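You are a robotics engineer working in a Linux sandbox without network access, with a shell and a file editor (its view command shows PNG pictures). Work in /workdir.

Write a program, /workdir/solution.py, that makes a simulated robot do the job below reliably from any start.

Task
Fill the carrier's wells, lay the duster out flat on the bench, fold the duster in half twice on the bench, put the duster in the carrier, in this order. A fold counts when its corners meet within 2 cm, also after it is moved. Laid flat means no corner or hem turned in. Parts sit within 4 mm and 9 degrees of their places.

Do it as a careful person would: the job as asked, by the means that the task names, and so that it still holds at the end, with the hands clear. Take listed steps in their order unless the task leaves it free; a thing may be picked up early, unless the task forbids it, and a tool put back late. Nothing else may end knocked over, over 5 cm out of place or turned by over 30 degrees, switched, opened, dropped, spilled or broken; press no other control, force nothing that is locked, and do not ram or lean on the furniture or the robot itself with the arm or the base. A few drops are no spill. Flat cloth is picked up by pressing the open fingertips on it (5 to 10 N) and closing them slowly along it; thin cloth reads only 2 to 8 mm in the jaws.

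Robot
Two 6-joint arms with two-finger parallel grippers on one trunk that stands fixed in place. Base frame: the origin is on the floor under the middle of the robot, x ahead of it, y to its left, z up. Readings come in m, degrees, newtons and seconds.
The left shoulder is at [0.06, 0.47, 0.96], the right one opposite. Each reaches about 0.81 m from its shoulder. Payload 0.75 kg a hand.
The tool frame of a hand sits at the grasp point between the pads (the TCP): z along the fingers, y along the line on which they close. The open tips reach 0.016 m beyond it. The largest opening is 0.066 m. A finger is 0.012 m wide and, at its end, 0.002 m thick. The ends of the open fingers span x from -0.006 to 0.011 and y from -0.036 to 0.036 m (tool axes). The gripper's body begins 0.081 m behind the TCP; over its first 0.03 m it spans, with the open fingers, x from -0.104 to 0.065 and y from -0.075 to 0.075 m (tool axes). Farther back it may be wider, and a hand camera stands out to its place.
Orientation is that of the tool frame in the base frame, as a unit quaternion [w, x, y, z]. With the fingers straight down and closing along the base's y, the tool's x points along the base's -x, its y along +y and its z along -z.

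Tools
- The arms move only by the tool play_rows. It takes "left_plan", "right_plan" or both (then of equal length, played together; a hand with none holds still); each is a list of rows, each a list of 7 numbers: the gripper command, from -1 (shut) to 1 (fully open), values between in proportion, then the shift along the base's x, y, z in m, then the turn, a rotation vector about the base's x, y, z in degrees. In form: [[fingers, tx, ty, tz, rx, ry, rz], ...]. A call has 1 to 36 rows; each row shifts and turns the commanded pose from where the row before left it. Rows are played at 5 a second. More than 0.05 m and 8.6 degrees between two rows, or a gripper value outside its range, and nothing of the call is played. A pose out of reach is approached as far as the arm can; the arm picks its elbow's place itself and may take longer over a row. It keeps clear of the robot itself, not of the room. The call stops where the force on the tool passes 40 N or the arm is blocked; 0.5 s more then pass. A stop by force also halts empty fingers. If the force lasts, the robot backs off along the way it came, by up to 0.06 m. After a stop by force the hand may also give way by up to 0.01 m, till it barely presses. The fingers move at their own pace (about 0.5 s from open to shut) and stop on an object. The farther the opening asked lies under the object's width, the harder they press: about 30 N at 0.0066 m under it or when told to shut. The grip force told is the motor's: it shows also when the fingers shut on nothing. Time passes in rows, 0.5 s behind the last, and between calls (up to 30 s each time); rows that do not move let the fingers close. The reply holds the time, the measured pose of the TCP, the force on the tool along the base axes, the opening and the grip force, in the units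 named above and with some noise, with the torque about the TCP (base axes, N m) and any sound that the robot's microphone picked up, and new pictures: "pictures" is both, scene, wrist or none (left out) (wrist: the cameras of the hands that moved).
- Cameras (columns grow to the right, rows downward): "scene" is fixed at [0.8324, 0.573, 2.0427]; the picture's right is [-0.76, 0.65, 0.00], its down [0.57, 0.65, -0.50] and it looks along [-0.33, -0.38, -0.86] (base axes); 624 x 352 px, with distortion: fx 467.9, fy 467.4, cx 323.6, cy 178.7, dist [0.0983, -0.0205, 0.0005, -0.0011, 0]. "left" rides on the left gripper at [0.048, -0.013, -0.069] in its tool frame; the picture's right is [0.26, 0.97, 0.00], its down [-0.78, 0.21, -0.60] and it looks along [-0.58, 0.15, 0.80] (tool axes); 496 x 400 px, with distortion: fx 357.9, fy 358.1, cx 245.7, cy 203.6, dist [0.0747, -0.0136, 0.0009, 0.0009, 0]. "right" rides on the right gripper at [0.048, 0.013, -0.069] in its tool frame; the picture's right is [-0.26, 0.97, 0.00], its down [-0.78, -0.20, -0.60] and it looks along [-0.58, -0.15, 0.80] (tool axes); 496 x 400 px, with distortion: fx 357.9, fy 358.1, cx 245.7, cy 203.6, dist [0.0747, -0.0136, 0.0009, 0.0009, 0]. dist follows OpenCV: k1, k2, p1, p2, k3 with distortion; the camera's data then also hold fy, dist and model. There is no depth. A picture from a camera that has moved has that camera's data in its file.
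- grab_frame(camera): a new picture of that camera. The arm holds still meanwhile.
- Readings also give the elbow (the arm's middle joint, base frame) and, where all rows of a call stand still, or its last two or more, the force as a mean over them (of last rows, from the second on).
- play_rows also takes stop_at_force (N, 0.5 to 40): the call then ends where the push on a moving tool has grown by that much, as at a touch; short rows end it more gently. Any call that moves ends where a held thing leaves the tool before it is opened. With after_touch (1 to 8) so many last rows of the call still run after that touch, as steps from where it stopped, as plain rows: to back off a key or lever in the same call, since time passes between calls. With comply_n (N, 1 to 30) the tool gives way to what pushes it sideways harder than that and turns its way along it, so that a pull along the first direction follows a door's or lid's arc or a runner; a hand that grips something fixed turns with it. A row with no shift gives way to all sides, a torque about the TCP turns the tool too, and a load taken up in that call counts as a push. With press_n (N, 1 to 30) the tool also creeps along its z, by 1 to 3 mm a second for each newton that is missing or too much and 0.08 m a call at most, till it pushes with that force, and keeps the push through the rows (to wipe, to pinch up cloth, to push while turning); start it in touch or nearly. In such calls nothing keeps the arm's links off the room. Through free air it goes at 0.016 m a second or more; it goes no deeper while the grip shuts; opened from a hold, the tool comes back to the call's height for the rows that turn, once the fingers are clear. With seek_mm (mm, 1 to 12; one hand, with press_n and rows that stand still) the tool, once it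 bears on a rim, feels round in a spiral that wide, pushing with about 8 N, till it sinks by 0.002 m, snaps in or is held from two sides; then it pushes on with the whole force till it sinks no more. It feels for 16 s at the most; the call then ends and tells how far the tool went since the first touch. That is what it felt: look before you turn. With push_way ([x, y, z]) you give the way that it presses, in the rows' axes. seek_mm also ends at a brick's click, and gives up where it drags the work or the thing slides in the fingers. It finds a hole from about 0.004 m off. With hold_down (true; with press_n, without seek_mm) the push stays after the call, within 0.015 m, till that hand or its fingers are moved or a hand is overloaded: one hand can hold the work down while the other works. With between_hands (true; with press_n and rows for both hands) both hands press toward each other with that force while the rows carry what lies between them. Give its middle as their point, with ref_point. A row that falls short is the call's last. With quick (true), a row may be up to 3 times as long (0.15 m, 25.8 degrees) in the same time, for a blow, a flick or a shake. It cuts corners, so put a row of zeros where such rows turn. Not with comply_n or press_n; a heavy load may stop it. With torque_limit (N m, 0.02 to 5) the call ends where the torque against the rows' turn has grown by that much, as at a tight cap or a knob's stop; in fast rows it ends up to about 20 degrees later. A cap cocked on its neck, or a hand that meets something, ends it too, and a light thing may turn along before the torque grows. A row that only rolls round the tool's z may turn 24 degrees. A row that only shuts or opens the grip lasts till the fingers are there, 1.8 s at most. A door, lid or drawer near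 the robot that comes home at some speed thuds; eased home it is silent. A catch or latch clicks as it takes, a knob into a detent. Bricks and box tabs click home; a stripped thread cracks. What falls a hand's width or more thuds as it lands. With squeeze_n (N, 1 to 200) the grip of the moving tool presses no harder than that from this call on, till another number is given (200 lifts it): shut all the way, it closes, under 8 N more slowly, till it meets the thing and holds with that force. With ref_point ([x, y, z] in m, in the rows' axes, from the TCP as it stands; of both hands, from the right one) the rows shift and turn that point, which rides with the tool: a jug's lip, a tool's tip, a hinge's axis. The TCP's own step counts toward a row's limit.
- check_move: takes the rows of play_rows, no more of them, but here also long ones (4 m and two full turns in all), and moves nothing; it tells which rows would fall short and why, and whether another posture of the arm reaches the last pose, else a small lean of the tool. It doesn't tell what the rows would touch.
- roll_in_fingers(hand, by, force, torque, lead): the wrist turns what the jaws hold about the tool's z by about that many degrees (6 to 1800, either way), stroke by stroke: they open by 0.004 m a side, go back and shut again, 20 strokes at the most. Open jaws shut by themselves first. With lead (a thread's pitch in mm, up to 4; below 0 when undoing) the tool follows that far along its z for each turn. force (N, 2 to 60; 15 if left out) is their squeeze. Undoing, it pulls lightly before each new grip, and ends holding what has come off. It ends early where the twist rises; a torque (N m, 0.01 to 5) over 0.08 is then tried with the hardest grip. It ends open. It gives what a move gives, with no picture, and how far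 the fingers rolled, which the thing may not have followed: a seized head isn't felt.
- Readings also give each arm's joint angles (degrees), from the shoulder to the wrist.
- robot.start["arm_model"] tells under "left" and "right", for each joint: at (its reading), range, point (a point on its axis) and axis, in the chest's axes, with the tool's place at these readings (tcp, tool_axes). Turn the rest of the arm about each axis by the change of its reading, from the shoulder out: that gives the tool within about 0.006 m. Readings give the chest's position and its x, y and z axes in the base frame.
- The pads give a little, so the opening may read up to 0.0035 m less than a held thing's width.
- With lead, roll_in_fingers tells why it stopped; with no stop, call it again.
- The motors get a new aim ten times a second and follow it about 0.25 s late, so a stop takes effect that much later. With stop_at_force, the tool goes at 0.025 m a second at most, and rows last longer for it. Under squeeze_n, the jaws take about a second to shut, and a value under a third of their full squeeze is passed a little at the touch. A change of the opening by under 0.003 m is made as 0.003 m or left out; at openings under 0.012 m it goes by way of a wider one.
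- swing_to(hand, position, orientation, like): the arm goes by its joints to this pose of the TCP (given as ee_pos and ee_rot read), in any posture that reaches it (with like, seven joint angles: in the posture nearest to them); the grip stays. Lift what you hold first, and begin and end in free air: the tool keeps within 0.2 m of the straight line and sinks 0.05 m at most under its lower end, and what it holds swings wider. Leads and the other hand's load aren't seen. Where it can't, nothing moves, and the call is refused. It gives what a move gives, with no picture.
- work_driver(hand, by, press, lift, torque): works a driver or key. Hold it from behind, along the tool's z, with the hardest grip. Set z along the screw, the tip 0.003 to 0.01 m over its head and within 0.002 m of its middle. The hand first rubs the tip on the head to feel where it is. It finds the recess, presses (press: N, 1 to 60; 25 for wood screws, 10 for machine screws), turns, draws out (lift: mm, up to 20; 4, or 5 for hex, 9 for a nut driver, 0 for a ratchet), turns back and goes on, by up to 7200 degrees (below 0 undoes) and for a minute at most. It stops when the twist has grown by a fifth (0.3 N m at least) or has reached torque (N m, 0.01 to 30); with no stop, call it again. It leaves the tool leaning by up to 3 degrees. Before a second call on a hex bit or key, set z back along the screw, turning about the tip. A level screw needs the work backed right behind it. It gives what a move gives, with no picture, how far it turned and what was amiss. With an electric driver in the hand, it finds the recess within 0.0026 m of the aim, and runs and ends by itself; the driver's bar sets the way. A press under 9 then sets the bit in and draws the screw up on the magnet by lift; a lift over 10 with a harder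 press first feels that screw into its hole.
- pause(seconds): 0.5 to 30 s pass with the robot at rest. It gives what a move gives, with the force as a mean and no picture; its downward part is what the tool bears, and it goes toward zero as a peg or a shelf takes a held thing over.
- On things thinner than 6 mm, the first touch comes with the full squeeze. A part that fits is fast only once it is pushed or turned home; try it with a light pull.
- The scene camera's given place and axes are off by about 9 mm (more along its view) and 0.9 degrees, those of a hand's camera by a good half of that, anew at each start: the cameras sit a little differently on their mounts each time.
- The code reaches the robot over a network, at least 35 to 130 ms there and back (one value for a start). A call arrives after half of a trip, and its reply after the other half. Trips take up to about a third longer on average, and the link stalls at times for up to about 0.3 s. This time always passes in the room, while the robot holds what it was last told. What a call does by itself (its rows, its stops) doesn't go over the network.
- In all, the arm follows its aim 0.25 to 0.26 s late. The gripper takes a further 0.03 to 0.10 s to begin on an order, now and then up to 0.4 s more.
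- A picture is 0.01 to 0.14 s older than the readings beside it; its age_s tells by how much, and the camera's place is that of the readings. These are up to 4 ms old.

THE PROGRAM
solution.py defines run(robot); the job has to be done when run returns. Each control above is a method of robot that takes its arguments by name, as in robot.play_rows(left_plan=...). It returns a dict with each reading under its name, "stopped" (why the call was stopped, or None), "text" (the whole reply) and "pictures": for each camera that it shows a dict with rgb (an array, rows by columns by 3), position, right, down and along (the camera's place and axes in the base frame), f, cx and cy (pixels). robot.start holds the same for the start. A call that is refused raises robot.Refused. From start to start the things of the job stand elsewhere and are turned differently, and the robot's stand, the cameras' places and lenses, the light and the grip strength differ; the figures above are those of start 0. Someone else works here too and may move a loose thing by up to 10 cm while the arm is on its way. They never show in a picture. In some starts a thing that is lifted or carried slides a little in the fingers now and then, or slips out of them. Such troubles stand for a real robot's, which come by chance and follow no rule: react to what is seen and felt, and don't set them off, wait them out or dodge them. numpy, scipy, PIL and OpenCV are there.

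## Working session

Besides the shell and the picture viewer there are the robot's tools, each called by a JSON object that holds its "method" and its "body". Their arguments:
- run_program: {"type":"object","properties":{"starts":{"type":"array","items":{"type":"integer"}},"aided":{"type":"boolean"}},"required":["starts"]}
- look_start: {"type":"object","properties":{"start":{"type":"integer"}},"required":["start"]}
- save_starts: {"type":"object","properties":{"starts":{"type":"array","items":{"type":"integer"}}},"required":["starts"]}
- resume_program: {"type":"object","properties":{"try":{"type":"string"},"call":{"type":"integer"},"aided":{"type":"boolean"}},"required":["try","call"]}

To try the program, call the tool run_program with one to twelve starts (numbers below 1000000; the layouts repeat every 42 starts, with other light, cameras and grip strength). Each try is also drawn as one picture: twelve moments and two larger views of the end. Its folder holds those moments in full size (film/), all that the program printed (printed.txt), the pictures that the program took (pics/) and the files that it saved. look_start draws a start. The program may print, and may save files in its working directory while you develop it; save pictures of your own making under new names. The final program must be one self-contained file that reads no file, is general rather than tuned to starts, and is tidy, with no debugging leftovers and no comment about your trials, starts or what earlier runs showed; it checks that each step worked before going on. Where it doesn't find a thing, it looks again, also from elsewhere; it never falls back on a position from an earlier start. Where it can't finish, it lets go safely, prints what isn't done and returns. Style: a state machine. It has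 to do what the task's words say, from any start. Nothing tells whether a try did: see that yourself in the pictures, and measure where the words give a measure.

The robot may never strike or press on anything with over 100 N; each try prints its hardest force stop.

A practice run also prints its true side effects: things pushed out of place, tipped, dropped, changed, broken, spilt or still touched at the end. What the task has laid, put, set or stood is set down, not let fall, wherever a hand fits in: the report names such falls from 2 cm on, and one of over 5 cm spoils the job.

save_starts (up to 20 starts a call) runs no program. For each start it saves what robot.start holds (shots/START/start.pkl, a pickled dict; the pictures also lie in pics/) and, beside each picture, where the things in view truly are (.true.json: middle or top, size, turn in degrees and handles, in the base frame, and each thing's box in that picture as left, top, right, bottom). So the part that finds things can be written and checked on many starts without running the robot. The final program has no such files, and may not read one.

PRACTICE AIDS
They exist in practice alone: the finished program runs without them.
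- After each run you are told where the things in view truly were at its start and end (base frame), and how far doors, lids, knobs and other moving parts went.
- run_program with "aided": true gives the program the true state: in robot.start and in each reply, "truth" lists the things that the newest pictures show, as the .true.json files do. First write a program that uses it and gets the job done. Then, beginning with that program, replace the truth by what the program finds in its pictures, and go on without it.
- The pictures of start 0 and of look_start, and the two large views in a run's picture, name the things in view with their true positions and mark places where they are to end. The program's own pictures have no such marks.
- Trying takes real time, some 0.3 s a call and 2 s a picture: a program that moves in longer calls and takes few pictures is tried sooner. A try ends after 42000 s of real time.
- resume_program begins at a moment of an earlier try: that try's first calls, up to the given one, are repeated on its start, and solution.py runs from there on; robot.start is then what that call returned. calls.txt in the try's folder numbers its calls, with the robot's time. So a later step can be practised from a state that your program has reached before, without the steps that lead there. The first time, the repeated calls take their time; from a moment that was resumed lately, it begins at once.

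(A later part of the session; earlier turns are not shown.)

View /workdir/dev/v.png

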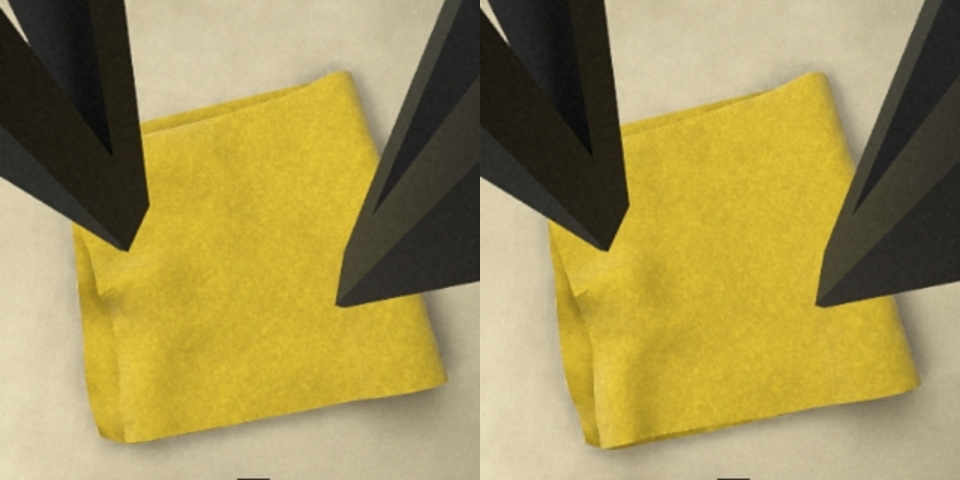

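```bash
cd /workdir/dev; cat e_cloth.py
```

```text
from c_parts import *


# ---------------------------------------------------------------- seeing the duster

SIDE = 0.335        # of the square duster
STEP = 0.008        # the least change of shade in a millimetre that marks a hem


def yellowness(view):
    """Above zero where the picture shows the duster's colour."""
    red, green, blue = np.moveaxis(blur(view.rgb, 0.7), -1, 0)
    hue = np.minimum(green - 0.62 * red, 1.08 * red - green) / (green + 12)
    strength = (green - blue) / (green + 20)
    pale = view.clear & (strength < 0.27) & (hue > 0) & (green > 90)
    bench = np.percentile(strength[pale], 70) if pale.sum() > 500 else 0.17
    return np.minimum(strength - bench - 0.13, 2 * hue)


def straight(points):
    """The line on the bench (a x + b y + c = 0) that fits these points."""
    dx, dy, x, y = cv2.fitLine(np.float32(points[:, :2] * 1000), cv2.DIST_HUBER, 3, 1e-2, 1e-3).ravel()
    return np.array([-dy, dx, (dy * x - dx * y) / 1000])


def crossing(first, second):
    x, y, w = np.cross(first, second)
    return np.array([x / (w or 1e-9), y / (w or 1e-9), BENCH])


Tip = collections.namedtuple("Tip", "point inward angle index")


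class Outline:
    """The duster from straight above, pieced together from views."""

    def __init__(self, middle, half, step=0.002, height=BENCH + 0.003):
        self.grid, self.height = Grid(middle[:2] - half, middle[:2] + half, step), height
        self.colour = np.full(self.grid.shape, -0.2, np.float32)
        self.shade, self.creases = np.zeros((2, *self.grid.shape), np.float32)
        self.known = np.zeros(self.grid.shape, bool)
        self.mask = self.known.copy()
        self.field = np.full(self.grid.shape, -1.0)
        self.rim = np.zeros((0, 3))

    def add(self, view):
        colour, seen = self.grid.unwarp(view, yellowness(view), self.height)
        shade = self.grid.unwarp(view, np.log(blur(view.rgb[..., 0], 1.5) + 10), self.height)[0]
        fresh = seen & ~self.known
        self.colour[fresh], self.shade[fresh], self.known = colour[fresh], shade[fresh], self.known | seen
        self.creases[fresh] = np.hypot(*np.gradient(shade, self.grid.step))[fresh]
        patches, count = ndimage.label(ndimage.binary_opening(self.colour > 0))
        if count:
            disc = cv2.getStructuringElement(cv2.MORPH_ELLIPSE, (int(0.018 / self.grid.step) | 1,) * 2)
            largest = np.uint8(patches == np.bincount(patches.ravel())[1:].argmax() + 1)
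            self.mask = ndimage.binary_fill_holes(cv2.morphologyEx(largest, cv2.MORPH_CLOSE, disc))
            self.field = ndimage.distance_transform_edt(self.mask) - ndimage.distance_transform_edt(~self.mask)
            contour = max(cv2.findContours(np.uint8(self.mask), cv2.RETR_EXTERNAL, cv2.CHAIN_APPROX_NONE)[0], key=len)
            self.rim = np.c_[self.grid.place(contour[:, 0, ::-1]), np.full(len(contour), BENCH)]
        return self

    @property
    def area(self):
        return self.mask.sum() * self.grid.step ** 2

    @property
    def middle(self):
        return at_height(self.grid.place(np.argwhere(self.mask).mean(0)), BENCH)

    @property
    def rumpled(self):
        """The area that is sharply creased, away from the hems."""
        return ((self.creases > 25) & (self.field * self.grid.step > 0.022)).sum() * self.grid.step ** 2

    def read(self, raster, points):
        return sample(raster, self.grid.cells(np.atleast_2d(points))[..., ::-1])

    def depth(self, points):
        """How far inside the outline these points lie."""
        return self.read(self.field, points) * self.grid.step

    def unseen(self):
        """The middle of the longest stretch where the duster runs out of the views, or None."""
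        edges, count = ndimage.label(self.mask & ndimage.binary_dilation(~self.known, iterations=2), np.ones((3, 3)))
        if not count:
            return None
        cells = np.argwhere(edges == np.bincount(edges.ravel())[1:].argmax() + 1)
        return at_height(self.grid.place(cells.mean(0)), BENCH)

    def tips(self, reach=0.03):
        """The corners of the outline."""
        if len(self.rim) * self.grid.step < 4 * reach:
            return []
        along = np.r_[0, np.cumsum(length(np.diff(self.rim, axis=0, append=self.rim[:1])))]

        def at(distances):
            return np.stack([np.interp(distances, along[:-1], c, period=along[-1]) for c in self.rim.T], -1)
        back, ahead = unit(at(along[:-1] - reach) - self.rim), unit(at(along[:-1] + reach) - self.rim)
        angles = np.degrees(np.arccos(np.clip((back * ahead).sum(1), -1, 1)))
        inward = unit(back + ahead)
        window = int(1.5 * reach / self.grid.step) | 1
        hidden = self.read(np.float32(ndimage.binary_dilation(~self.known, iterations=2, border_value=1)), self.rim)
        hidden = ndimage.maximum_filter1d(hidden, window, mode="wrap") > 0
        angles[hidden | (self.depth(self.rim + inward * reach / 3) < 0)] = 180
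        angles += np.linspace(0, 1e-3, len(angles))     # breaks ties
        sharpest = ndimage.minimum_filter1d(angles, window, mode="wrap")
        return [Tip(self.rim[i], inward[i], angles[i], i) for i in np.flatnonzero((angles == sharpest) & (angles < 135))]

    def sharpened(self, tip):
        """The tip where its two flanks meet, if they are straight enough for that."""
        for first, last in ((0.014, 0.07), (0.007, 0.04)):
            offsets = np.arange(first / self.grid.step, last / self.grid.step).astype(int)
            flanks = [self.rim[(tip.index + side * offsets) % len(self.rim)] for side in (1, -1)]
            lines = [straight(flank) for flank in flanks]
            point, bent = crossing(*lines), max((flank[:, :2] @ line[:2]).std() for flank, line in zip(flanks, lines))
            if length(point - tip.point) < 0.85 * first and bent < 0.0012:
                back, ahead = (unit(flank.mean(0) - point) for flank in flanks)
                return Tip(point, unit(back + ahead), np.degrees(np.arccos(back @ ahead)), tip.index)
        return tip

    def roughness(self, tip):
        """How creased the cloth looks behind a tip."""
        points = np.array([tip.point + distance * way(bearing(tip.inward) + angle)
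                           for distance in np.arange(0.012, 0.06, 0.003) for angle in range(-40, 41, 5)])
        points = points[self.depth(points) > 0.007]
        return self.read(self.creases, points).mean() if len(points) else np.inf

    def bulge(self, first, second):
        """How far the outline between two tips strays from the straight line."""
        rim = np.roll(self.rim, -first.index, 0) - first.point
        offsets, split = abs(rim @ np.cross(UP, unit(second.point - first.point))), second.index - first.index
        return min(offsets[:split].max(), offsets[split:].max())

    def near_tips(self):
        """The tips nearest the robot: on the right, on the left."""
        return [min(self.tips(), key=lambda tip: tip.point @ way(side)) for side in (45, -45)]

    def near_hem_free(self):
        """Whether the duster lies more than half open, with the hem nearest the robot straight and whole."""
        if self.area < 0.6 * SIDE ** 2 or len(self.tips()) < 2:
            return False
        right, left = self.near_tips()
        print('   NEARHEM', right.angle.round(), left.angle.round(), length(left.point - right.point).round(3))  # DEV
        return abs(length(left.point - right.point) - SIDE + 0.005) < 0.012 and max(right.angle, left.angle) < 108 \
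            and self.bulge(right, left) < 0.012

    def offset(self, point, inward, half=0.008):
        """How far inward of a point the duster begins, along a short stretch of its edge; NaN if that is not seen."""
        offsets, found = np.arange(-0.05, 0.05, 0.0005), []
        for aside in np.arange(-half, half, 0.002):
            line = point + aside * np.cross(UP, inward) + offsets[:, None] * inward
            entry = (self.depth(line) > 0).argmax()
            if entry >= 6 and self.read(np.float32(self.known), line[entry - 6]) > 0.99:
                found.append(offsets[entry])
        return np.median(found) if len(found) > 2 else np.nan

    def top_hem(self, point, inward, half=0.012):
        """How far inward of a point the innermost hem runs. It shows as a sharp step in the shade."""
        offsets = np.arange(-0.015, 0.05, 0.001)
        fan = point + np.arange(-half, half, 0.001)[:, None, None] * np.cross(UP, inward) + offsets[:, None] * inward
        entries = (self.depth(fan) > 0).argmax(1)[:, None]
        shade = np.take_along_axis(self.read(self.shade, fan), np.clip(np.arange(len(offsets)), entries + 3, len(offsets) - 1), 1)
        sharp, smooth = (abs(ndimage.gaussian_filter(shade, (3, width), (0, 1))) for width in (0.7, 3))
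        return np.median(np.where(sharp - smooth > STEP, offsets - 0.001, offsets[entries]).max(1))

    def spread(self, corner, first, second, buried):
        """How far apart the corners of the layers lie, where sides of these directions meet. buried: those seen before."""
        top = corner + self.top_hem(corner + 0.033 * first, second) * second + self.top_hem(corner + 0.033 * second, first) * first
        blunt = self.top_hem(top, unit(first + second), 0.005) - 0.0025
        top = top + unit(first + second) * (blunt if 0.002 < blunt < 0.016 else 0)      # its tip may be tucked under
        rim = np.vstack([top, self.rim[length(self.rim - corner) < 0.05]])
        points = rim[[0, (rim @ (first + 0.4 * second)).argmin(), (rim @ (second + 0.4 * first)).argmin()]]
        points = np.vstack([points, *(point for point in buried if length(point - corner) < 0.06)])
        print('   POINTS', *(points[:, :2] * 1e3).round().astype(int))  # DEV
        return length(points[:, None] - points).max()

    def corners(self):
        """Where the four sides, taken as straight, meet: near right, far right, far left, near left."""
        corners = np.c_[cv2.boxPoints(cv2.minAreaRect(np.float32(self.rim[:, :2]))), np.full(4, BENCH)]
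        corners = corners[np.argsort([bearing(corner - corners.mean(0)) for corner in corners])]
        corners = np.roll(corners, -np.argmax(unit(np.roll(corners, -1, 0) - corners)[:, 0]), 0)
        lines = []
        for first, second in zip(corners, np.roll(corners, -1, 0)):
            inward = np.cross(UP, unit(second - first))
            fan = np.linspace(first, second, 30)[4:-4, None] + np.arange(-0.005, 0.1, 0.0005)[:, None] * inward
            lines.append(straight(fan[np.arange(len(fan)), (self.depth(fan) > 0).argmax(1)]))
        return np.array([crossing(lines[i - 1], lines[i]) for i in range(4)])

    def folds(self, allowance=0.0):
        """0, 1 or 2 where this is the outline of the duster flat, or neatly folded so often; else None."""
        if self.area < SIDE ** 2 / 5:
            return None
        corners = self.corners()
        sides = length(corners - np.roll(corners, -1, 0))
        strays = self.depth(np.linspace(corners, np.roll(corners, -1, 0), 40)[2:-2])
        print('   SHAPE area %.4f sides' % self.area, (sides * 1e3).round(), 'corners', (self.depth(corners) * 1e3).round(), 'strays', (strays.min(0) * 1e3).round(), (strays.max(0) * 1e3).round(), 'at', corners[0, :2])  # DEV
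        if self.depth(corners).min() < -0.012 - allowance or abs(strays).max() > 0.011 + allowance:
            return None
        for folds, shares, most in ((0, (1, 1), 0.012), (1, (0.5, 1), 0.009), (2, (0.5, 0.5), 0.009)):
            excess = sides - SIDE * np.tile(shares, 2)
            if excess.min() > -0.014 - allowance / 2 and excess.max() < most + allowance / 2:
                return None if folds == 2 and self.rumpled > 4e-4 else folds
        return None


def overhead(arm, point, distance, yaw=0.0):
    """A pose that shows a point from as steeply above as the arm can reach."""
    toward, best = arm.toward(point), None
    for spot, lean in itertools.product((-0.15, -0.3), range(-25, 45, 5)):
        tool = arm.aiming(hand(toward + yaw, lean, toward), point, distance, (0.0, spot))
        steepness = unit(apply(tool, arm.mount[:3, 3]) - point)[2] + 0.1 * spot
        if (best is None or steepness > best[0]) and tool[2, 3] > BENCH + 0.09 and arm.stretch(tool) < 0.95 \
                and arm.reaches(tool):
            best = steepness, tool
    return viewpoint(arm, point, distance) if best is None else best[1]


def onlooker(rig, point):
    """The arm that is to look at a point. The other one gets out of its way."""
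    arm = rig.left if point[1] > -0.08 else rig.right
    park(rig, rig.other(arm))
    return arm


def survey(rig, expected):
    """Look until the whole outline of the duster has been seen. Returns None if it is not there."""
    arm, outline, aim = onlooker(rig, expected), Outline(expected, 0.55), expected
    for sway in (0, 0, 0, 15, -15, 0):
        rig.move({arm: [clear_of_bench(arm), overhead(arm, aim, 0.46, sway)]}, speed=0.3, grips={arm: 1})
        outline.add(rig.look(arm))
        if outline.area < 0.002:
            return None
        edge = outline.unseen()
        if edge is None:
            break
        aim = edge + 0.04 * unit(edge - outline.middle)
    return outline


def close_look(rig, arm, point):
    """The outline round a point, from just above it."""
    rig.move({arm: [clear_of_bench(arm), overhead(arm, point, 0.24)]}, speed=0.25, grips={arm: 1})
    return Outline(point, 0.09, 0.001).add(rig.look(arm))


def corner_spread(rig, corners, index, buried):
    """From close by: how far apart the layers lie at one corner of the folded duster."""
    corner, arm = corners[index], onlooker(rig, corners.mean(0))
    first, second = unit(corners[[index - 1, index - 3]] - corner)
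    outline = close_look(rig, arm, corner + 0.02 * (first + second))
    spread = outline.spread(corner, first, second, buried)
    draw(rig, outline, 'spread', [corner, *buried]); print('   SPREAD %d %.0f' % (index, 1e3 * spread))  # DEV
    return spread


def find_duster(rig, carrier, expected):
    """The duster's outline: looked for where it is expected, then from the scene camera, then along the bench."""
    outline = None if expected is None else survey(rig, expected)
    if outline is None:
        park(rig, *rig.arms)
        rough = Outline(carrier[:3, 3], 0.9, 0.004).add(rig.look_scene())
        spots = [rough.middle] if rough.area > 0.005 else []
        for spot in spots + list(apply(carrier, [(0.05, 0.4, 0), (0.05, 0.1, 0), (0.3, 0.4, 0), (0.05, 0.65, 0)])):
            outline = outline or survey(rig, spot)
    if outline is None:
        raise Setback("the duster is not found")
    return outline


# ---------------------------------------------------------------- taking hold of the duster

DOWN = [0, 0, -1]
GAPE = 0.036        # the opening for letting go
LIP = 0.008         # between a hem and the fingertip that stands on the bench beside it
MARGIN = 0.008      # between a corner's hold and the hem that it carries
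END_HOLD = 0.068    # between the hold on the once folded duster's end and its hems
< truncated lines 278-694 >
... 1]), self.whole_hem, [(*leg, 45, 145)], speed=0.1)
            for arm, y, inward in ((self.right, 0, 45), (self.left, SIDE, -45)):
                tip = None if arm in tips else self.lower_corner(arm, apply(frame, (0.02, y + aside, 0)), frame[:3, :3] @ way(inward))
                if tip is not None:
                    tips[arm], aside = tip, np.clip(apply(inverse(frame), tip.point)[1] - y, -0.04, 0.01)
            if len(tips) == 2:
                right, left = tips[self.right].point, tips[self.left].point
                found = holding(spin(bearing(left - right) - 90.4), (left + right) / 2, np.array([0.005, SIDE / 2 + 0.003, 0]))
                square = abs(length(left - right) - SIDE + 0.005) < 0.015 and abs(bearing(left - right) - bearing(frame[:3, 1])) < 12
                return found if square and apply(inverse(frame), left)[1] < SIDE + 0.035 else None
        return None

    def fold_square(self):
        """Lay the held duster's lower half anew, and bring the held hem back onto the corners that are seen lying there."""
        frame = lane(self.carrier, 0.3, 0.03)
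        for _ in range(2):
            self.draw_over_edge(frame, self.whole_hem)
            found = self.lower_hem(frame)
            if found is not None:
                return self.put_hem(found, self.whole_hem)
        self.swing_out(self.whole_hem)
        raise Setback("the duster's lower half does not lie straight")

    def edge_point(self, arm, corner, along, inward, distance):
        """From close by: the point of the folded duster's edge that lies this far along it from a corner."""
        outline = close_look(self.rig, arm, corner + 0.04 * along + 0.015 * inward)
        point = corner + (distance + np.nan_to_num(outline.offset(corner + 0.03 * inward, along))) * along
        offset = outline.offset(point, inward)
        print('   EDGE %.4f %.4f' % ((point - corner) @ along - distance, offset))  # DEV
        if np.isnan(offset):
            raise Setback("the duster's edge is no longer where it was seen")
        return point + offset * inward

    def carry_edge(self, origin, along, legs, speed=0.1):
        """Take the strip's end along it. A leg is (distance, shift to the far side, height, lean along the strip, yaw)."""
        arm, hold = self.left, self.holds[self.left]
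        level = hand(bearing(-along) - hold.outward, -np.degrees(np.arcsin(hold.tool[2, 0])))
        self.carry({arm: [aloft(arm, origin + distance * along + aside * np.cross(along, UP) + height * UP, spin(yaw) @ tilted(level, along, lean))
                          for distance, aside, height, lean, yaw in legs]}, speed)

    def take_edge(self, point, along):
        """Pinch both layers at the strip's end, lift them and see that neither has stayed behind."""
        arm = self.left
        tool = over_hem(arm, point, along, self.solids, TWO_PLY)
        if not self.pinch(arm, tool, along, TWO_PLY):
            raise Setback("the fingers got no hold of the duster")
        self.holds[arm] = edge_hold(tool, along)
        self.carry_edge(point, along, [(0.052, 0.006, 0.052, 0, 8)])
        view = self.rig.look(arm)
        pixels = view.pixels([point + inset * along + offset * np.cross(UP, along)
                              for inset in (0.01, 0.014, 0.018) for offset in np.arange(-0.06, 0.06, 0.003)])
        cloth = sample(yellowness(view), pixels[view.sees(pixels)]) > 0
        print('   BEHIND', cloth.sum(), len(cloth))  # DEV
        if cloth.sum() > 0.2 * len(cloth) + 2:
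            raise Setback("a layer of the duster stayed behind")

    def strip_at_hand(self, corners):
        """Whether the left hand can stand upright on the right end of the once folded duster."""
        along = unit(corners[3] - corners[0])
        tools = (over_hem(self.left, corners[0] + 0.07 * np.cross(along, UP) + off * along, along, self.solids, TWO_PLY, 0)
                 for off in (-0.005, 0.005))
        return all(tool is not None and abs(tool[2, 0]) < 0.2 for tool in tools) and corners[:, 0].min() > 0.25

    def shift_strip(self, corners):
        """Slide the once folded duster to where it is folded again."""
        frame, along = lane(self.carrier, 0.29, 0.03), unit(corners[3] - corners[0])
        middles = np.linspace(corners.mean(0), apply(frame, (SIDE / 4, SIDE / 2 + 0.025, 0)), 3)
        bearings = np.linspace(bearing(along), bearing(frame[:3, 1]), 3)
        lead = np.clip(2 * (middles[-1] - middles[0]) @ along, -0.05, 0.05)
        self.slide(self.left, [aloft(self.left, middle + lead * way(to), hand(to - 90)) for middle, to in zip(middles, bearings)], OPENING)

    def watch_corner(self, corner, first, second):
        """How far off its place the right hand's camera sees a corner, where sides of these directions meet."""
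        outline = Outline(corner, 0.12, 0.001).add(self.rig.look(self.right))
        draw(self.rig, outline, 'watch', [corner])  # DEV
        return outline.offset(corner + 0.035 * second, first, 0.012) * first + outline.offset(corner + 0.05 * first, second) * second

    def fold_strip(self, corners):
        """With the left hand, bring the strip's right end onto its left end. Returns the corners that this covers.

        A swerve keeps the loose far corner from falling inward. It drags the lower half a little, which the right hand watches."""
        arm, along = self.left, unit(corners[3] - corners[0])
        ahead = np.cross(along, UP)
        right = self.edge_point(arm, corners[0], ahead, along, END_HOLD)
        left = self.edge_point(arm, corners[3], ahead, -along, END_HOLD - 0.005)
        lookout = self.right.aiming(hand(bearing(along), 30), corners[3], 0.62, (0.0, -0.2))
        self.rig.move({self.right: lookout}, speed=0.25, grips={self.right: 1})
        before = self.watch_corner(corners[3], -along, ahead)
        self.take_edge(right, along)
        self.carry_edge(right, along, [(0.065, 0.016, 0.08, -15, 15), (0.105, 0.027, 0.103, -32, 20)])
        dragged = np.nan_to_num(self.watch_corner(corners[3], -along, ahead) - before)
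        print('   DRAGGED', (dragged[:2] * 1e3).round(), self.right.tip)  # DEV
        left = left + dragged
        self.carry_edge(left, along, [(-0.156, 0.032, 0.092, -32, 20), (-0.112, 0.026, 0.068, -25, 15), (-0.073, 0.02, 0.043, -25, 8)])
        self.carry_edge(left, along, [(-0.04, 0.014, 0.023, -25, 0), (-0.029, 0, 0.02, -25, 0)], speed=0.05)
        self.stroke({arm: along})
        self.holds.clear()
        return [left - (END_HOLD - 0.007) * ahead - 0.001 * along, corners[2] + dragged]

    # -------- putting the folded duster away

    def shift_packet(self, arm, corners, goal):
        """Slide the folded duster, square to the carrier, till the middle of its crease lies at a goal."""
        inward, behind = np.cross(UP, unit(corners[1] - corners[0])), self.carrier[:3, 1]
        points = np.linspace(corners[:2].mean(0) + 0.035 * inward, goal + 0.035 * behind, 5)
        yaws = np.linspace(bearing(inward), bearing(behind), 5) - 180 * (arm is self.left)
        self.slide(arm, [easiest(arm, [holding(hand(yaw, lean), point) for lean in range(0, 46, 3)],
                                 lambda tool: has_room(tool, OPENING, self.solids)) for point, yaw in zip(points, yaws)], OPENING)

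    def loading_place(self):
        """Where the right hand can get under the crease beside the carrier, as near its middle line as may be."""
        behind = self.carrier[:3, 1]
        for nearer in np.arange(0, 0.05, 0.01):
            place = apply(self.carrier, (-nearer, 0.3, 0))
            place = place + behind * max(0.0, -0.03 - place[1])
            if self.right.stretch(scooping(place, behind, 40, OPENING)) < 0.89:
                break
        return place

    def crease_at_hand(self, corners):
        middle, inward = corners[:2].mean(0), np.cross(UP, unit(corners[1] - corners[0]))
        return abs(apply(inverse(self.carrier), middle)[0]) < 0.06 and inward @ self.carrier[:3, 1] > 0.98 and all(
            sawing(self.right, middle + off * inward, inward, self.solids) for off in (-0.006, 0.008))

    def take_crease(self, point, inward):
        """Work a finger of the right hand under the crease, and grip all layers by their faces."""
        rig, arm, tools = self.rig, self.right, sawing(self.right, point, inward, self.solids) or [None]
        self.press_on(arm, tools[0], OPENING, 3)
        tools = [shifted(tool, UP * (arm.tool[2, 3] - tools[0][2, 3] + 0.002)) for tool in tools]
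        rig.play({arm: tools[1:]})
        note(rig, 'PINCH under', arm, tools[-1])  # DEV
        if gap(arm.tool, tools[-1])[3:] @ inward > 0.008:
            rig.move({arm: shifted(tools[0], UP * 0.005)}, speed=0.06)
            raise Setback("the finger did not get under the duster")
        widths, eased = np.r_[np.linspace(OPENING, 0, 9)[1:], 0], np.minimum(np.arange(9) / 4, 1)
        rig.play({arm: [shifted(tools[-1], share * (0.005 * UP - 0.004 * inward) - tools[-1][:3, 1] * (OPENING - max(width, 0.004)) / 2)
                        for width, share in zip(widths, eased)]}, {arm: order(widths)})
        note(rig, 'PINCH', arm)  # DEV
        if arm.width < 3 * HELD:
            raise Setback("the fingers got no hold of the duster")

    def stow_packet(self, corners):
        """With the right hand, draw the folded duster by its crease low over the wall, and lay it in the compartment."""
        arm, along, behind = self.right, unit(corners[1] - corners[0]), self.carrier[:3, 1]
        inward, goal = np.cross(UP, along), apply(self.carrier, COMPARTMENT)

        def poses(width, legs):
            return [scooping(goal + distance * behind + UP * height, behind, tilt, width) for distance, height, tilt in legs]
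        park(self.rig, self.left)
        point = self.edge_point(arm, corners[0], along, inward, SIDE / 4)
        self.take_crease(point, inward)
        self.carry({arm: [shifted(arm.tool, UP * 0.045 - 0.025 * inward)]}, speed=0.07)
        self.carry({arm: poses(0.004, [(0.17, 0.055, 42), (0.11, 0.05, 40), (0.07, 0.03, 36), (0.03, 0.018, 25), (SCOOP - 0.078, 0.012, 5)])}, speed=0.07)
        self.rig.set_grip(arm, 0.03)
        self.rig.move({arm: poses(0.03, [(-0.085, 0.018, -5), (-0.095, 0.04, -12), (-0.09, 0.12, -15)])}, speed=0.08)
        stack(self.rig, 'stowed')  # DEV


class Opener:
    """Chooses, from each new outline, the next move that brings a crumpled or badly folded duster nearer to flat."""

    def __init__(self, hands):
        self.hands = hands
        self.begin()

    def begin(self, folded=False):
        self.marks = []     # places where a tip is less worth taking
        self.head = None        # where the hanging duster was let go: the tip farthest from there is a true corner
        self.best, self.fruitless = 0.0, 9 if folded else 0
        self.swings = 0     # in a row

    def doubts(self, outline, tips):
        """How unlike a true corner each tip is."""
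        points = np.array([tip.point for tip in tips]).reshape(-1, 3)
        doubts = np.array([abs(tip.angle - 88) / (15 if tip.angle > 88 else 22) + min(outline.roughness(tip), 40) / 12 for tip in tips])
        for point, weight in self.marks:
            doubts += weight * (length(points - point) < 0.055)
        if self.head is not None and tips:
            doubts += 10 * (length(outline.rim - self.head).max() - length(points - self.head)) - 1.5
        return doubts

    def choose(self, outline):
        """The cost of the tips most like the ends of one hem; these; and how to drag one of them into reach first."""
        hands = self.hands
        meeting = apply(hands.carrier, (0.02, 0.26, 0))     # a spot that both hands reach
        detour = 5 if outline.area > 0.7 * SIDE ** 2 else 1     # the cost of a drag, which spoils a duster that lies nearly open

        def taking(arm, tip, other, *more):
            return over_corner(arm, tip, other.point, hands.solids + list(more))[0]

        tips = [tip for tip in outline.tips() if hands.overhang(tip.point) < 0]
        pairs, best = [], (np.inf, None, None, None)
        for (first, one), (second, two) in itertools.permutations(zip(tips, self.doubts(outline, tips)), 2):
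            across = second.point - first.point
            pairs.append((one + two + 40 * outline.bulge(first, second) + 0.5 * (1 - unit(across)[1])
                          + max(3 * (SIDE - length(across)), 40 * (length(across) - SIDE - 0.01)), first, second))
        for cost, first, second in sorted(pairs, key=lambda pair: pair[0]):
            if cost > best[0]:
                break
            right = taking(hands.right, first, second)
            if right is not None and second.point[1] - first.point[1] > 0.08 \
                    and taking(hands.left, second, first, hand_solid(right, 0.035)) is not None:
                return cost, first, second, None
            drags = [(first, meeting)] if length(first.point - meeting) > 0.07 else []
            drags += [(second, first.point + 0.29 * way(70))] * (right is not None)
            for tip, goal in drags:
                total = cost + detour + 50 * max(outline.depth(np.linspace(tip.point, goal, 9)).max() - 0.025, 0)
                tools = hands.dragging(tip, goal, unit(outline.middle - goal)) if total < best[0] else None
                if tools is not None:
                    best = total, first, second, tools
        return best

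    def step(self, outline):
        hands = self.hands
        if self.best and outline.area > 1.15 * self.best:
            self.fruitless = 0
        self.best = max(self.best, outline.area)
        cost, first, second, drag = self.choose(outline) if self.fruitless < 5 else (np.inf, None, None, None)
        print('   CHOICE %.1f' % cost, first and (int(first.angle), int(second.angle), drag and drag[0][:2, 3]))  # DEV
        if cost > 4 and self.fruitless < 5 and hands.overhang(outline.rim).max() > 0:
            self.fruitless += 1
            return hands.draw_in(outline)
        if cost > 11:
            self.begin()
            self.head = hands.fetch(outline)
            return
        self.marks, self.head = self.marks + [(first.point, 1.2), (second.point, 1.2)], None
        self.fruitless += 1
        if drag is not None:
            hands.slide(hands.left, drag, 0)
            self.marks = [(apply(drag[-1], TIP), -1.5)]
            return
        self.fruitless += outline.area < 0.7 * SIDE ** 2
        hands.take_hem(first, second)
        span = hands.hang_up()
        near_hem = np.cross(first.inward + second.inward, second.point - first.point)[2] > 0
        swing = near_hem and self.swings < 2 and (cost < 3.5 or outline.area > 0.7 * SIDE ** 2) and span > hands.whole_hem - 0.02
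        self.swings = self.swings + 1 if swing else 0
        (hands.swing_out if swing else hands.lay_away)(span)
        self.marks = [(at_height(arm.tip, BENCH), 1.5) for arm in hands.rig.arms]
```

```bash
cd /workdir/dev; cat g_job.py; cat sol_cycle.py; cat devjob.py
```

```text
from e_cloth import *


# ---------------------------------------------------------------- the state machine

class Job:
    """Each state is a method that does one step, checks it and returns the next state."""

    patience = 6000     # seconds

    def __init__(self, robot):
        self.rig = Rig(robot)
        self.calibration = Calibration(self.rig)
        self.parts = make_parts()
        self.waiting = list(self.parts)
        self.held = self.goals = None       # the carried part in the tool frame, and where it may go
        self.outline = self.expected = None     # the duster as last seen, and where to look for it next
        self.folds = None       # as last seen, since it lay flat; None: it has to be laid out
        self.layings = 0        # moves to lay it out; each leaves its corners a little rounder
        self.buried = []        # just after the second fold: the corners under it
        self.peelings = 0       # tries in a row to undo a bad fold
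        self.hands = ClothHands(self.rig)
        self.opener = Opener(self.hands)
        self.setbacks = collections.Counter()       # of each state, in a row
        self.calibrated = self.parts_seen = self.stowed = self.stuck = False

    @property
    def carrier(self):
        return self.calibration.carrier

    def run(self, state):
        while state is not None:
            try:
                done, state = state, state()
                self.setbacks[done] = 0
            except (Setback, self.rig.robot.Refused) as setback:
                print(f"{state.__name__}: {setback}")
                self.setbacks[state] += 1
                self.stuck = self.stuck or self.setbacks[state] > 7
                state = {self.recover: self.open_hands, self.open_hands: None, self.finish: None}.get(state, self.recover)
            if state == self.resume and (self.stuck or self.rig.reply["time"] > self.patience):
                state = self.finish
        self.report()

    def resume(self):
        """With empty hands: on to the first step that is not done."""
        if not self.calibrated:
            return self.get_ready
        if self.waiting:
            return self.take_part if self.parts_seen else self.find_parts
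        return self.inspect_duster

    def recover(self):
        """After a setback: set down what is held."""
        self.parts_seen = False
        if self.hands.holds:
            self.hands.put_down()
        else:
            let_go(self.rig)
        return self.open_hands

    def open_hands(self):
        rig = self.rig
        for arm in rig.arms:
            if arm.width < GAPE - 0.01:
                rig.set_grip(arm, GAPE)
            if self.waiting:
                rise(rig, arm)
            else:
                rig.move({arm: clear_of_bench(arm)}, speed=0.1)
        self.hands.holds.clear()
        return self.resume

    def finish(self):
        park(self.rig, *self.rig.arms)

    def report(self):
        undone = [f"the {part.name} is not in its well" for part in self.waiting]
        if self.folds != 2:
            undone.append("the duster is not laid flat and folded twice" if self.folds is None else "the duster is not folded twice")
        if not self.stowed:
            undone.append("the duster is not in the carrier")
        print("Not done: " + "; ".join(undone) + "." if undone else "Done.")

    def get_ready(self):
        rig = self.rig
        park(rig, rig.left, rig.right)
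        guess = guess_carrier(rig)
        for arm, angles in ((rig.right, RIGHT_ANGLES), (rig.left, LEFT_ANGLES)):
            calibrate_fingers(rig, self.calibration, arm)
            calibrate_arm(rig, self.calibration, arm, guess, angles)
            park(rig, arm)
        self.calibrated = True
        return self.resume

    # -------- the wells

    def solids(self, part, margin=0.0):
        return carrier_solids(self.carrier) + [solid(other, margin if other in self.waiting else margin / 2)
                                               for other in self.parts if other is not part and other.frame is not None]

    def look_at_wells(self, spot, distance, yaw=0.0):
        view, maps = look_down(self.rig, self.rig.right, spot, distance, yaw - 0.7 * self.rig.right.toward(spot))
        follow_carrier(self.calibration, view)
        for part in set(self.parts) - set(self.waiting):
            part.frame = well_frame(self.carrier, part.name)
        return view, maps

    def find_parts(self):
        """Look over the bench round the carrier until every loose part has been seen."""
        scores = dict.fromkeys(self.waiting, SURE)
        spots = [part.middle for part in self.waiting[:1] if part.frame is not None] + list(apply(self.carrier, [
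            (0.2, 0.11, 0.03), (0.2, 0.0, 0.03), (0.2, -0.11, 0.03), (0.04, 0.07, 0), (0.02, -0.11, 0), (0.2, 0.22, 0),
            (0.3, 0.1, 0), (0.3, -0.1, 0), (0.2, -0.24, 0), (0.0, -0.25, 0), (-0.06, 0.07, 0), (0.02, 0.26, 0)]))
        for number, spot in enumerate(spots):
            view, maps = look_down(self.rig, self.rig.right, spot, 0.34, -0.7 * self.rig.right.toward(spot))
            for part in self.waiting:
                if scores[part] < 0.68:
                    scores[part] = part.find(view, maps, scores[part], part.handled or number > 2)
            if min(scores.values()) > (0.55 if number < 5 else SURE):
                break
        for part in self.waiting:
            if scores[part] == SURE:
                part.frame = None
        self.waiting.sort(key=lambda part: part.frame is None)
        self.parts_seen = True
        return self.take_part

    def take_part(self):
        rig, arm, part = self.rig, self.rig.right, self.waiting[0]
        if part.frame is None:
            raise Setback(f"the {part.name} is not found")
        if part.handled:
            self.look_at_wells(apply(self.carrier, WELLS_MIDDLE), 0.3)
        view, maps = look_down(rig, arm, part.middle, 0.21, -0.5 * arm.toward(part.middle))
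        score = part.find(view, maps, SURE)
        if score == SURE:
            raise Setback(f"the {part.name} is no longer where it was seen")
        well, part.handled = well_frame(self.carrier, part.name), True
        if length(apply(part.frame, UP * part.height) - apply(well, UP * part.height)) < 0.008:
            return self.check_part
        print(part.name, 'score %.2f' % score, part.frame[:3, 3], part.frame[:3, 2], part.fallen)  # DEV
        hold, self.goals = plan_move(arm, part, self.carrier, self.solids(part, 0.003))
        if hold is None:
            self.waiting.append(self.waiting.pop(0))
            raise Setback(f"there is no room to take the {part.name}")
        grasp(rig, arm, part, hold)
        self.held = in_fingers(rig, arm, part, inverse(hold))
        return self.place_part

    def place_part(self):
        """Stand the part in its well or, where the grip does not allow that, in the compartment to take it anew."""
        rig, arm, part = self.rig, self.rig.right, self.waiting[0]
        aside = apply(self.carrier, COMPARTMENT)
        for goals in (self.goals, standing_aside(self.carrier, True), [part.frame]):
            _, goal = cheapest(arm, part, goals, inverse(self.held), SPARE / 2, self.solids(part))
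            way_ = None if goal is None else plan_carry(arm, part, self.held, goal @ inverse(self.held), self.solids(part, 0.012), aside)
            if way_ is not None:
                for leg in (way_[0], way_[1:], shifted(goal @ inverse(self.held), UP * 0.038)):
                    rig.move({arm: leg}, speed=0.1)
                    still_held(arm, part)
                self.held = in_fingers(rig, arm, part, self.held)
                if set_down(rig, arm, part, self.held, goal):
                    part.frame, part.fallen = goal, bool(goal[2, 2] < 0.5)
                    return self.check_part if length(gap(goal, well_frame(self.carrier, part.name))[3:]) < 0.005 else self.resume
        raise Setback(f"the {part.name} cannot be set down")

    def check_part(self):
        part = self.waiting[0]
        spot = 0.6 * part.middle + 0.4 * apply(self.carrier, WELLS_MIDDLE)
        for yaw in (0, 30):
            view, maps = self.look_at_wells(spot, 0.26, yaw)
            if seated(part, view, maps, well_frame(self.carrier, part.name)):
                self.waiting.pop(0)
                return self.resume
        raise Setback(f"the {part.name} is not seen in its well")

    # -------- the duster

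    def neat_folds(self):
        """How often the duster is seen to be neatly folded; None if it is not, nor lies flat within reach."""
        outline = self.outline
        folds = outline.folds({0: 0.004, 1: 0.005, 2: 0.012}.get(self.folds, min(0.0008 * self.layings, 0.007)))
        if folds == 0 and self.hands.overhang(outline.rim).max() > 0:
            return None
        for index, most in {1: ((0, 0.031), (3, 0.031)), 2: ((3, 0.017), (2, 0.022))}.get(folds, ()):
            if corner_spread(self.rig, outline.corners(), index, self.buried) > most:
                return None
        return folds

    def inspect_duster(self):
        """See how the duster lies, and go on with the step that it is ready for."""
        self.hands.carrier, self.hands.solids = self.carrier, self.solids(None)
        self.outline = find_duster(self.rig, self.carrier, self.expected)
        self.expected, folds = self.outline.middle, self.neat_folds()
        draw(self.rig, self.outline, str(folds))  # DEV
        self.buried = []
        self.stowed = abs(apply(inverse(self.carrier), self.outline.rim) - COMPARTMENT)[:, :2].max() < 0.115
        step = self.duster_step(folds)
        if step != self.open_duster and self.setbacks[step] > 4:
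            self.setbacks[step], step = 0, self.unfold_duster
        checkpoint(self, step)  # DEV
        return step

    def duster_step(self, folds):
        if folds is not None and folds <= (0 if self.folds is None else self.folds + 1):
            self.folds = folds
            return (self.fold_first, self.fold_second, self.check_wells if self.stowed else self.stow_duster)[folds]
        if self.folds is None:
            return self.open_duster
        return self.fold_first if self.peelings and self.outline.near_hem_free() else self.unfold_duster

    def unfold_duster(self):
        """Undo the last fold, which came out badly. Where that is not possible, the duster has to be laid out anew."""
        area = self.outline.area / SIDE ** 2
        tools = self.hands.peeling(self.outline) if 0.2 < area < 0.6 and self.peelings < 3 else None
        if tools is None:
            self.folds, self.peelings = None, 0
            self.opener.begin(folded=area < 0.4)
            return self.open_duster
        self.folds, self.peelings = 0, self.peelings + 1
        self.hands.peel(tools)
        self.expected = (self.expected + at_height(tools[-1][:3, 3], BENCH)) / 2
        return self.resume

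    def open_duster(self):
        self.layings += 1
        self.opener.step(self.outline)
        self.expected = apply(lane(self.carrier, 0.275, -0.01), (0.15, 0.15, 0))
        return self.resume

    def fold_first(self):
        self.peelings = 0
        self.hands.take_hem(*self.outline.near_tips())
        self.hands.fold_square()
        self.expected = at_height((self.rig.left.tip + self.rig.right.tip) / 2, BENCH) + (SIDE / 4, 0, 0)
        return self.resume

    def fold_second(self):
        corners, self.peelings = self.outline.corners(), 0
        if not self.hands.strip_at_hand(corners):
            self.hands.shift_strip(corners)
        else:
            self.buried = self.hands.fold_strip(corners)
            self.expected = (self.expected + corners[2:].mean(0)) / 2
        return self.resume

    def stow_duster(self):
        corners, place, behind = self.outline.corners(), self.hands.loading_place(), self.carrier[:3, 1]
        middle = apply(self.carrier, COMPARTMENT)
        if length(self.outline.middle - middle) < 0.1:
            self.hands.shift_packet(self.rig.right, corners + UP * FLOOR, middle - SIDE / 4 * behind)
        elif not self.hands.crease_at_hand(corners):
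            self.hands.shift_packet(self.rig.left, corners, place)
            self.expected = place + SIDE / 4 * behind
        else:
            self.hands.stow_packet(corners)
            self.expected = middle
        return self.resume

    def check_wells(self):
        """At the end: see that every part still stands in its well."""
        missed = self.parts
        for yaw in (0, 30, -30):
            view, maps = self.look_at_wells(apply(self.carrier, WELLS_MIDDLE), 0.28, yaw)
            missed = [part for part in missed if not seated(part, view, maps, well_frame(self.carrier, part.name))]
            if not missed:
                return self.finish
        self.waiting = missed
        raise Setback(f"the {missed[0].name} is no longer seen in its well")


def run(robot):
    job = Job(robot)
    job.run(job.resume)
import sys; sys.path.insert(0,'/workdir/dev')
from devjob import *
import e_cloth, random
Job.stow_duster=Job.unfold_duster
real=ClothHands.fold_strip
rnd=random.Random(int(START))
def fold_strip(self,corners):
    o,h=rnd.choice((0.040,0.045)),rnd.choice((0.068,0.074))
    e_cloth.TWO_PLY=Pinch(o,1.0,3.2,0.007); e_cloth.END_HOLD=h
    print('VARIANT',o,h); hems(self.rig,'strip')
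    r=real(self,corners); hems(self.rig,'packet'); return r
ClothHands.fold_strip=fold_strip
@guarded
def run(robot):
    job=Job(Proxy(robot)); numbered(job.rig.robot); job.patience=1050
    job.get_ready(); job.waiting=[]
    job.run(job.resume)
from devutil import *
from g_job import *
hook_outline(Outline)
START=os.getcwd().split('start')[-1]
def resumed(name,robot):
    job=Job.__new__(Job); got=load(name,robot)
    if isinstance(got[1],dict): job.rig=got[0]; job.__dict__.update(got[1])
    else:
        job.rig,job.calibration=got[:2]; job.parts=make_parts(); job.waiting=[]
        for p in job.parts: p.frame=well_frame(job.carrier,p.name); p.fallen=False; p.handled=True
    for k,v in DEFAULTS().items(): job.__dict__.setdefault(k,v)
    job.setbacks=collections.Counter(); numbered(job.rig.robot); renew(job); return job
def DEFAULTS(): return dict(buried=[],peelings=0,layings=0,holds={},folds=None,outline=None,expected=None,marks=[],held=None,goals=None,calibrated=True,parts_seen=False,stowed=False,stuck=False)
def keep(job,name): save(name+'_'+START,job.rig,{k:v for k,v in job.__dict__.items() if k not in('rig','setbacks')})
Arm.balance=np.ones(3,np.float32)
def shot(rig,arm,name): cv2.imwrite('g%s.png'%name,np.uint8(np.clip(rig.look(arm).rgb[...,::-1],0,255)))
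def tilt(T,axis,deg): return holding(turn(axis*np.radians(deg))@T[:3,:3],apply(T,TIP))
def variant():
    k=int(open('/workdir/ck/variant').read()); open('/workdir/ck/variant','w').write(str(k+1)); return k
def tcorners(rig):
    return np.array(truth_of(rig.robot.grab_frame(camera='scene'))['duster']['own_corners'])

def checkpoint(job,step):
    job.next=step.__name__
    rig=job.rig; rob=rig.robot; rep=rig.reply; rig.robot=None; rig.reply={k:v for k,v in rep.items() if k!='pictures'}
    d={k:v for k,v in job.__dict__.items() if k not in('rig','setbacks')}; job.calibration.sightings=[]
    os.makedirs('ck',exist_ok=True); pickle.dump((rig,d),__import__('gzip').open('ck/%d.pkl.gz'%rob.n,'wb',1)); rig.robot=rob; rig.reply=rep
    print('STATE folds',job.folds,job.next,'t=%.0f'%rep['time'])
builtins.checkpoint=checkpoint
def again(run,call,robot):
    """the job as it was after an inspection; returns it and its next state"""
    job=Job.__new__(Job); job.rig,d=pickle.load(__import__('gzip').open('/workdir/runs/%s/ck/%d.pkl.gz'%(run,call))); job.__dict__.update(d)
    for k,v in DEFAULTS().items(): job.__dict__.setdefault(k,v)
    job.rig.robot=Proxy(robot,call); job.setbacks=collections.Counter(); numbered(job.rig.robot); renew(job)
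    return job,getattr(job,job.next) if hasattr(job,'next') else {None:job.open_duster,0:job.fold_first,1:job.fold_second,2:job.stow_duster}[job.folds]

def watch_pinches(job):
    """a picture after every closing"""
    real=job.rig.robot._r
    class W:
        def __getattr__(s,n): return getattr(real,n)
        def play_rows(s,**k):
            side='left' if 'left_plan' in k else 'right'; closing='press_n' in k and k[side+'_plan'][-1][0]<-0.99
            r=real.play_rows(**k,**({'pictures':'wrist'} if closing else {}))
            if closing: cv2.imwrite('g%03dshut_%.0f.png'%(job.rig.robot.n,r[side+'_gripper_width']*1e4),np.uint8(r['pictures'][side]['rgb'][70:370,100:400,::-1]))
            return r
    job.rig.robot._r=W()

def trace_legs(job,split=True):
    import e_cloth
    real=e_cloth.carry
    def carry(rig,goals,speed=0.2):
        n=len(next(iter(goals.values())))
        for g in ([{a:t[i:i+1] for a,t in goals.items()} for i in range(n)] if split else [goals]):
            real(rig,g,speed); c=tcorners(rig)
            print('LEG',*[((a.tip-UP*BENCH)*1e3).round().astype(int) for a in goals],'|',*((c-UP*BENCH)*1e3).round().astype(int))
    e_cloth.carry=carry

def guarded(f):
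    def run(robot):
        quiet()
        try: f(robot)
        except Exception:
            import traceback; print('CRASH',' | '.join(l.strip() for l in traceback.format_exc().split('\n')[-9:] if '^^' not in l and l.strip())[-420:],file=sys.__stdout__)
    return run

def closeups(job,folds):
    o=job.outline; rig=job.rig
    if not 0.024<o.area<0.036 or o.depth(o.corners()).min()<-0.02: return
    q=o.corners(); arm=rig.left if o.middle[1]>-0.08 else rig.right; p=q[3]+0.03*unit(q[1]-q[3]); stack(rig,'seen')
    T=[t for t in (arm.aiming(hand(yaw,lean),p,0.19,(0.0,-0.25)) for yaw in (-40,-20,0) for lean in (-10,0,10)) if arm.reaches(t) and t[0,3]>0.24]
    if T: rig.move({arm:T[0]},speed=0.25); snap(rig,arm,'c')
builtins.closeups=closeups

def renew(job):
    if not hasattr(job,'hands'): job.hands=ClothHands(job.rig); job.opener=Opener(job.hands)
    job.hands.carrier,job.hands.solids=job.carrier,job.solids(None); job.opener.__dict__.setdefault('swings',0); job.patience=job.rig.reply['time']+500
```

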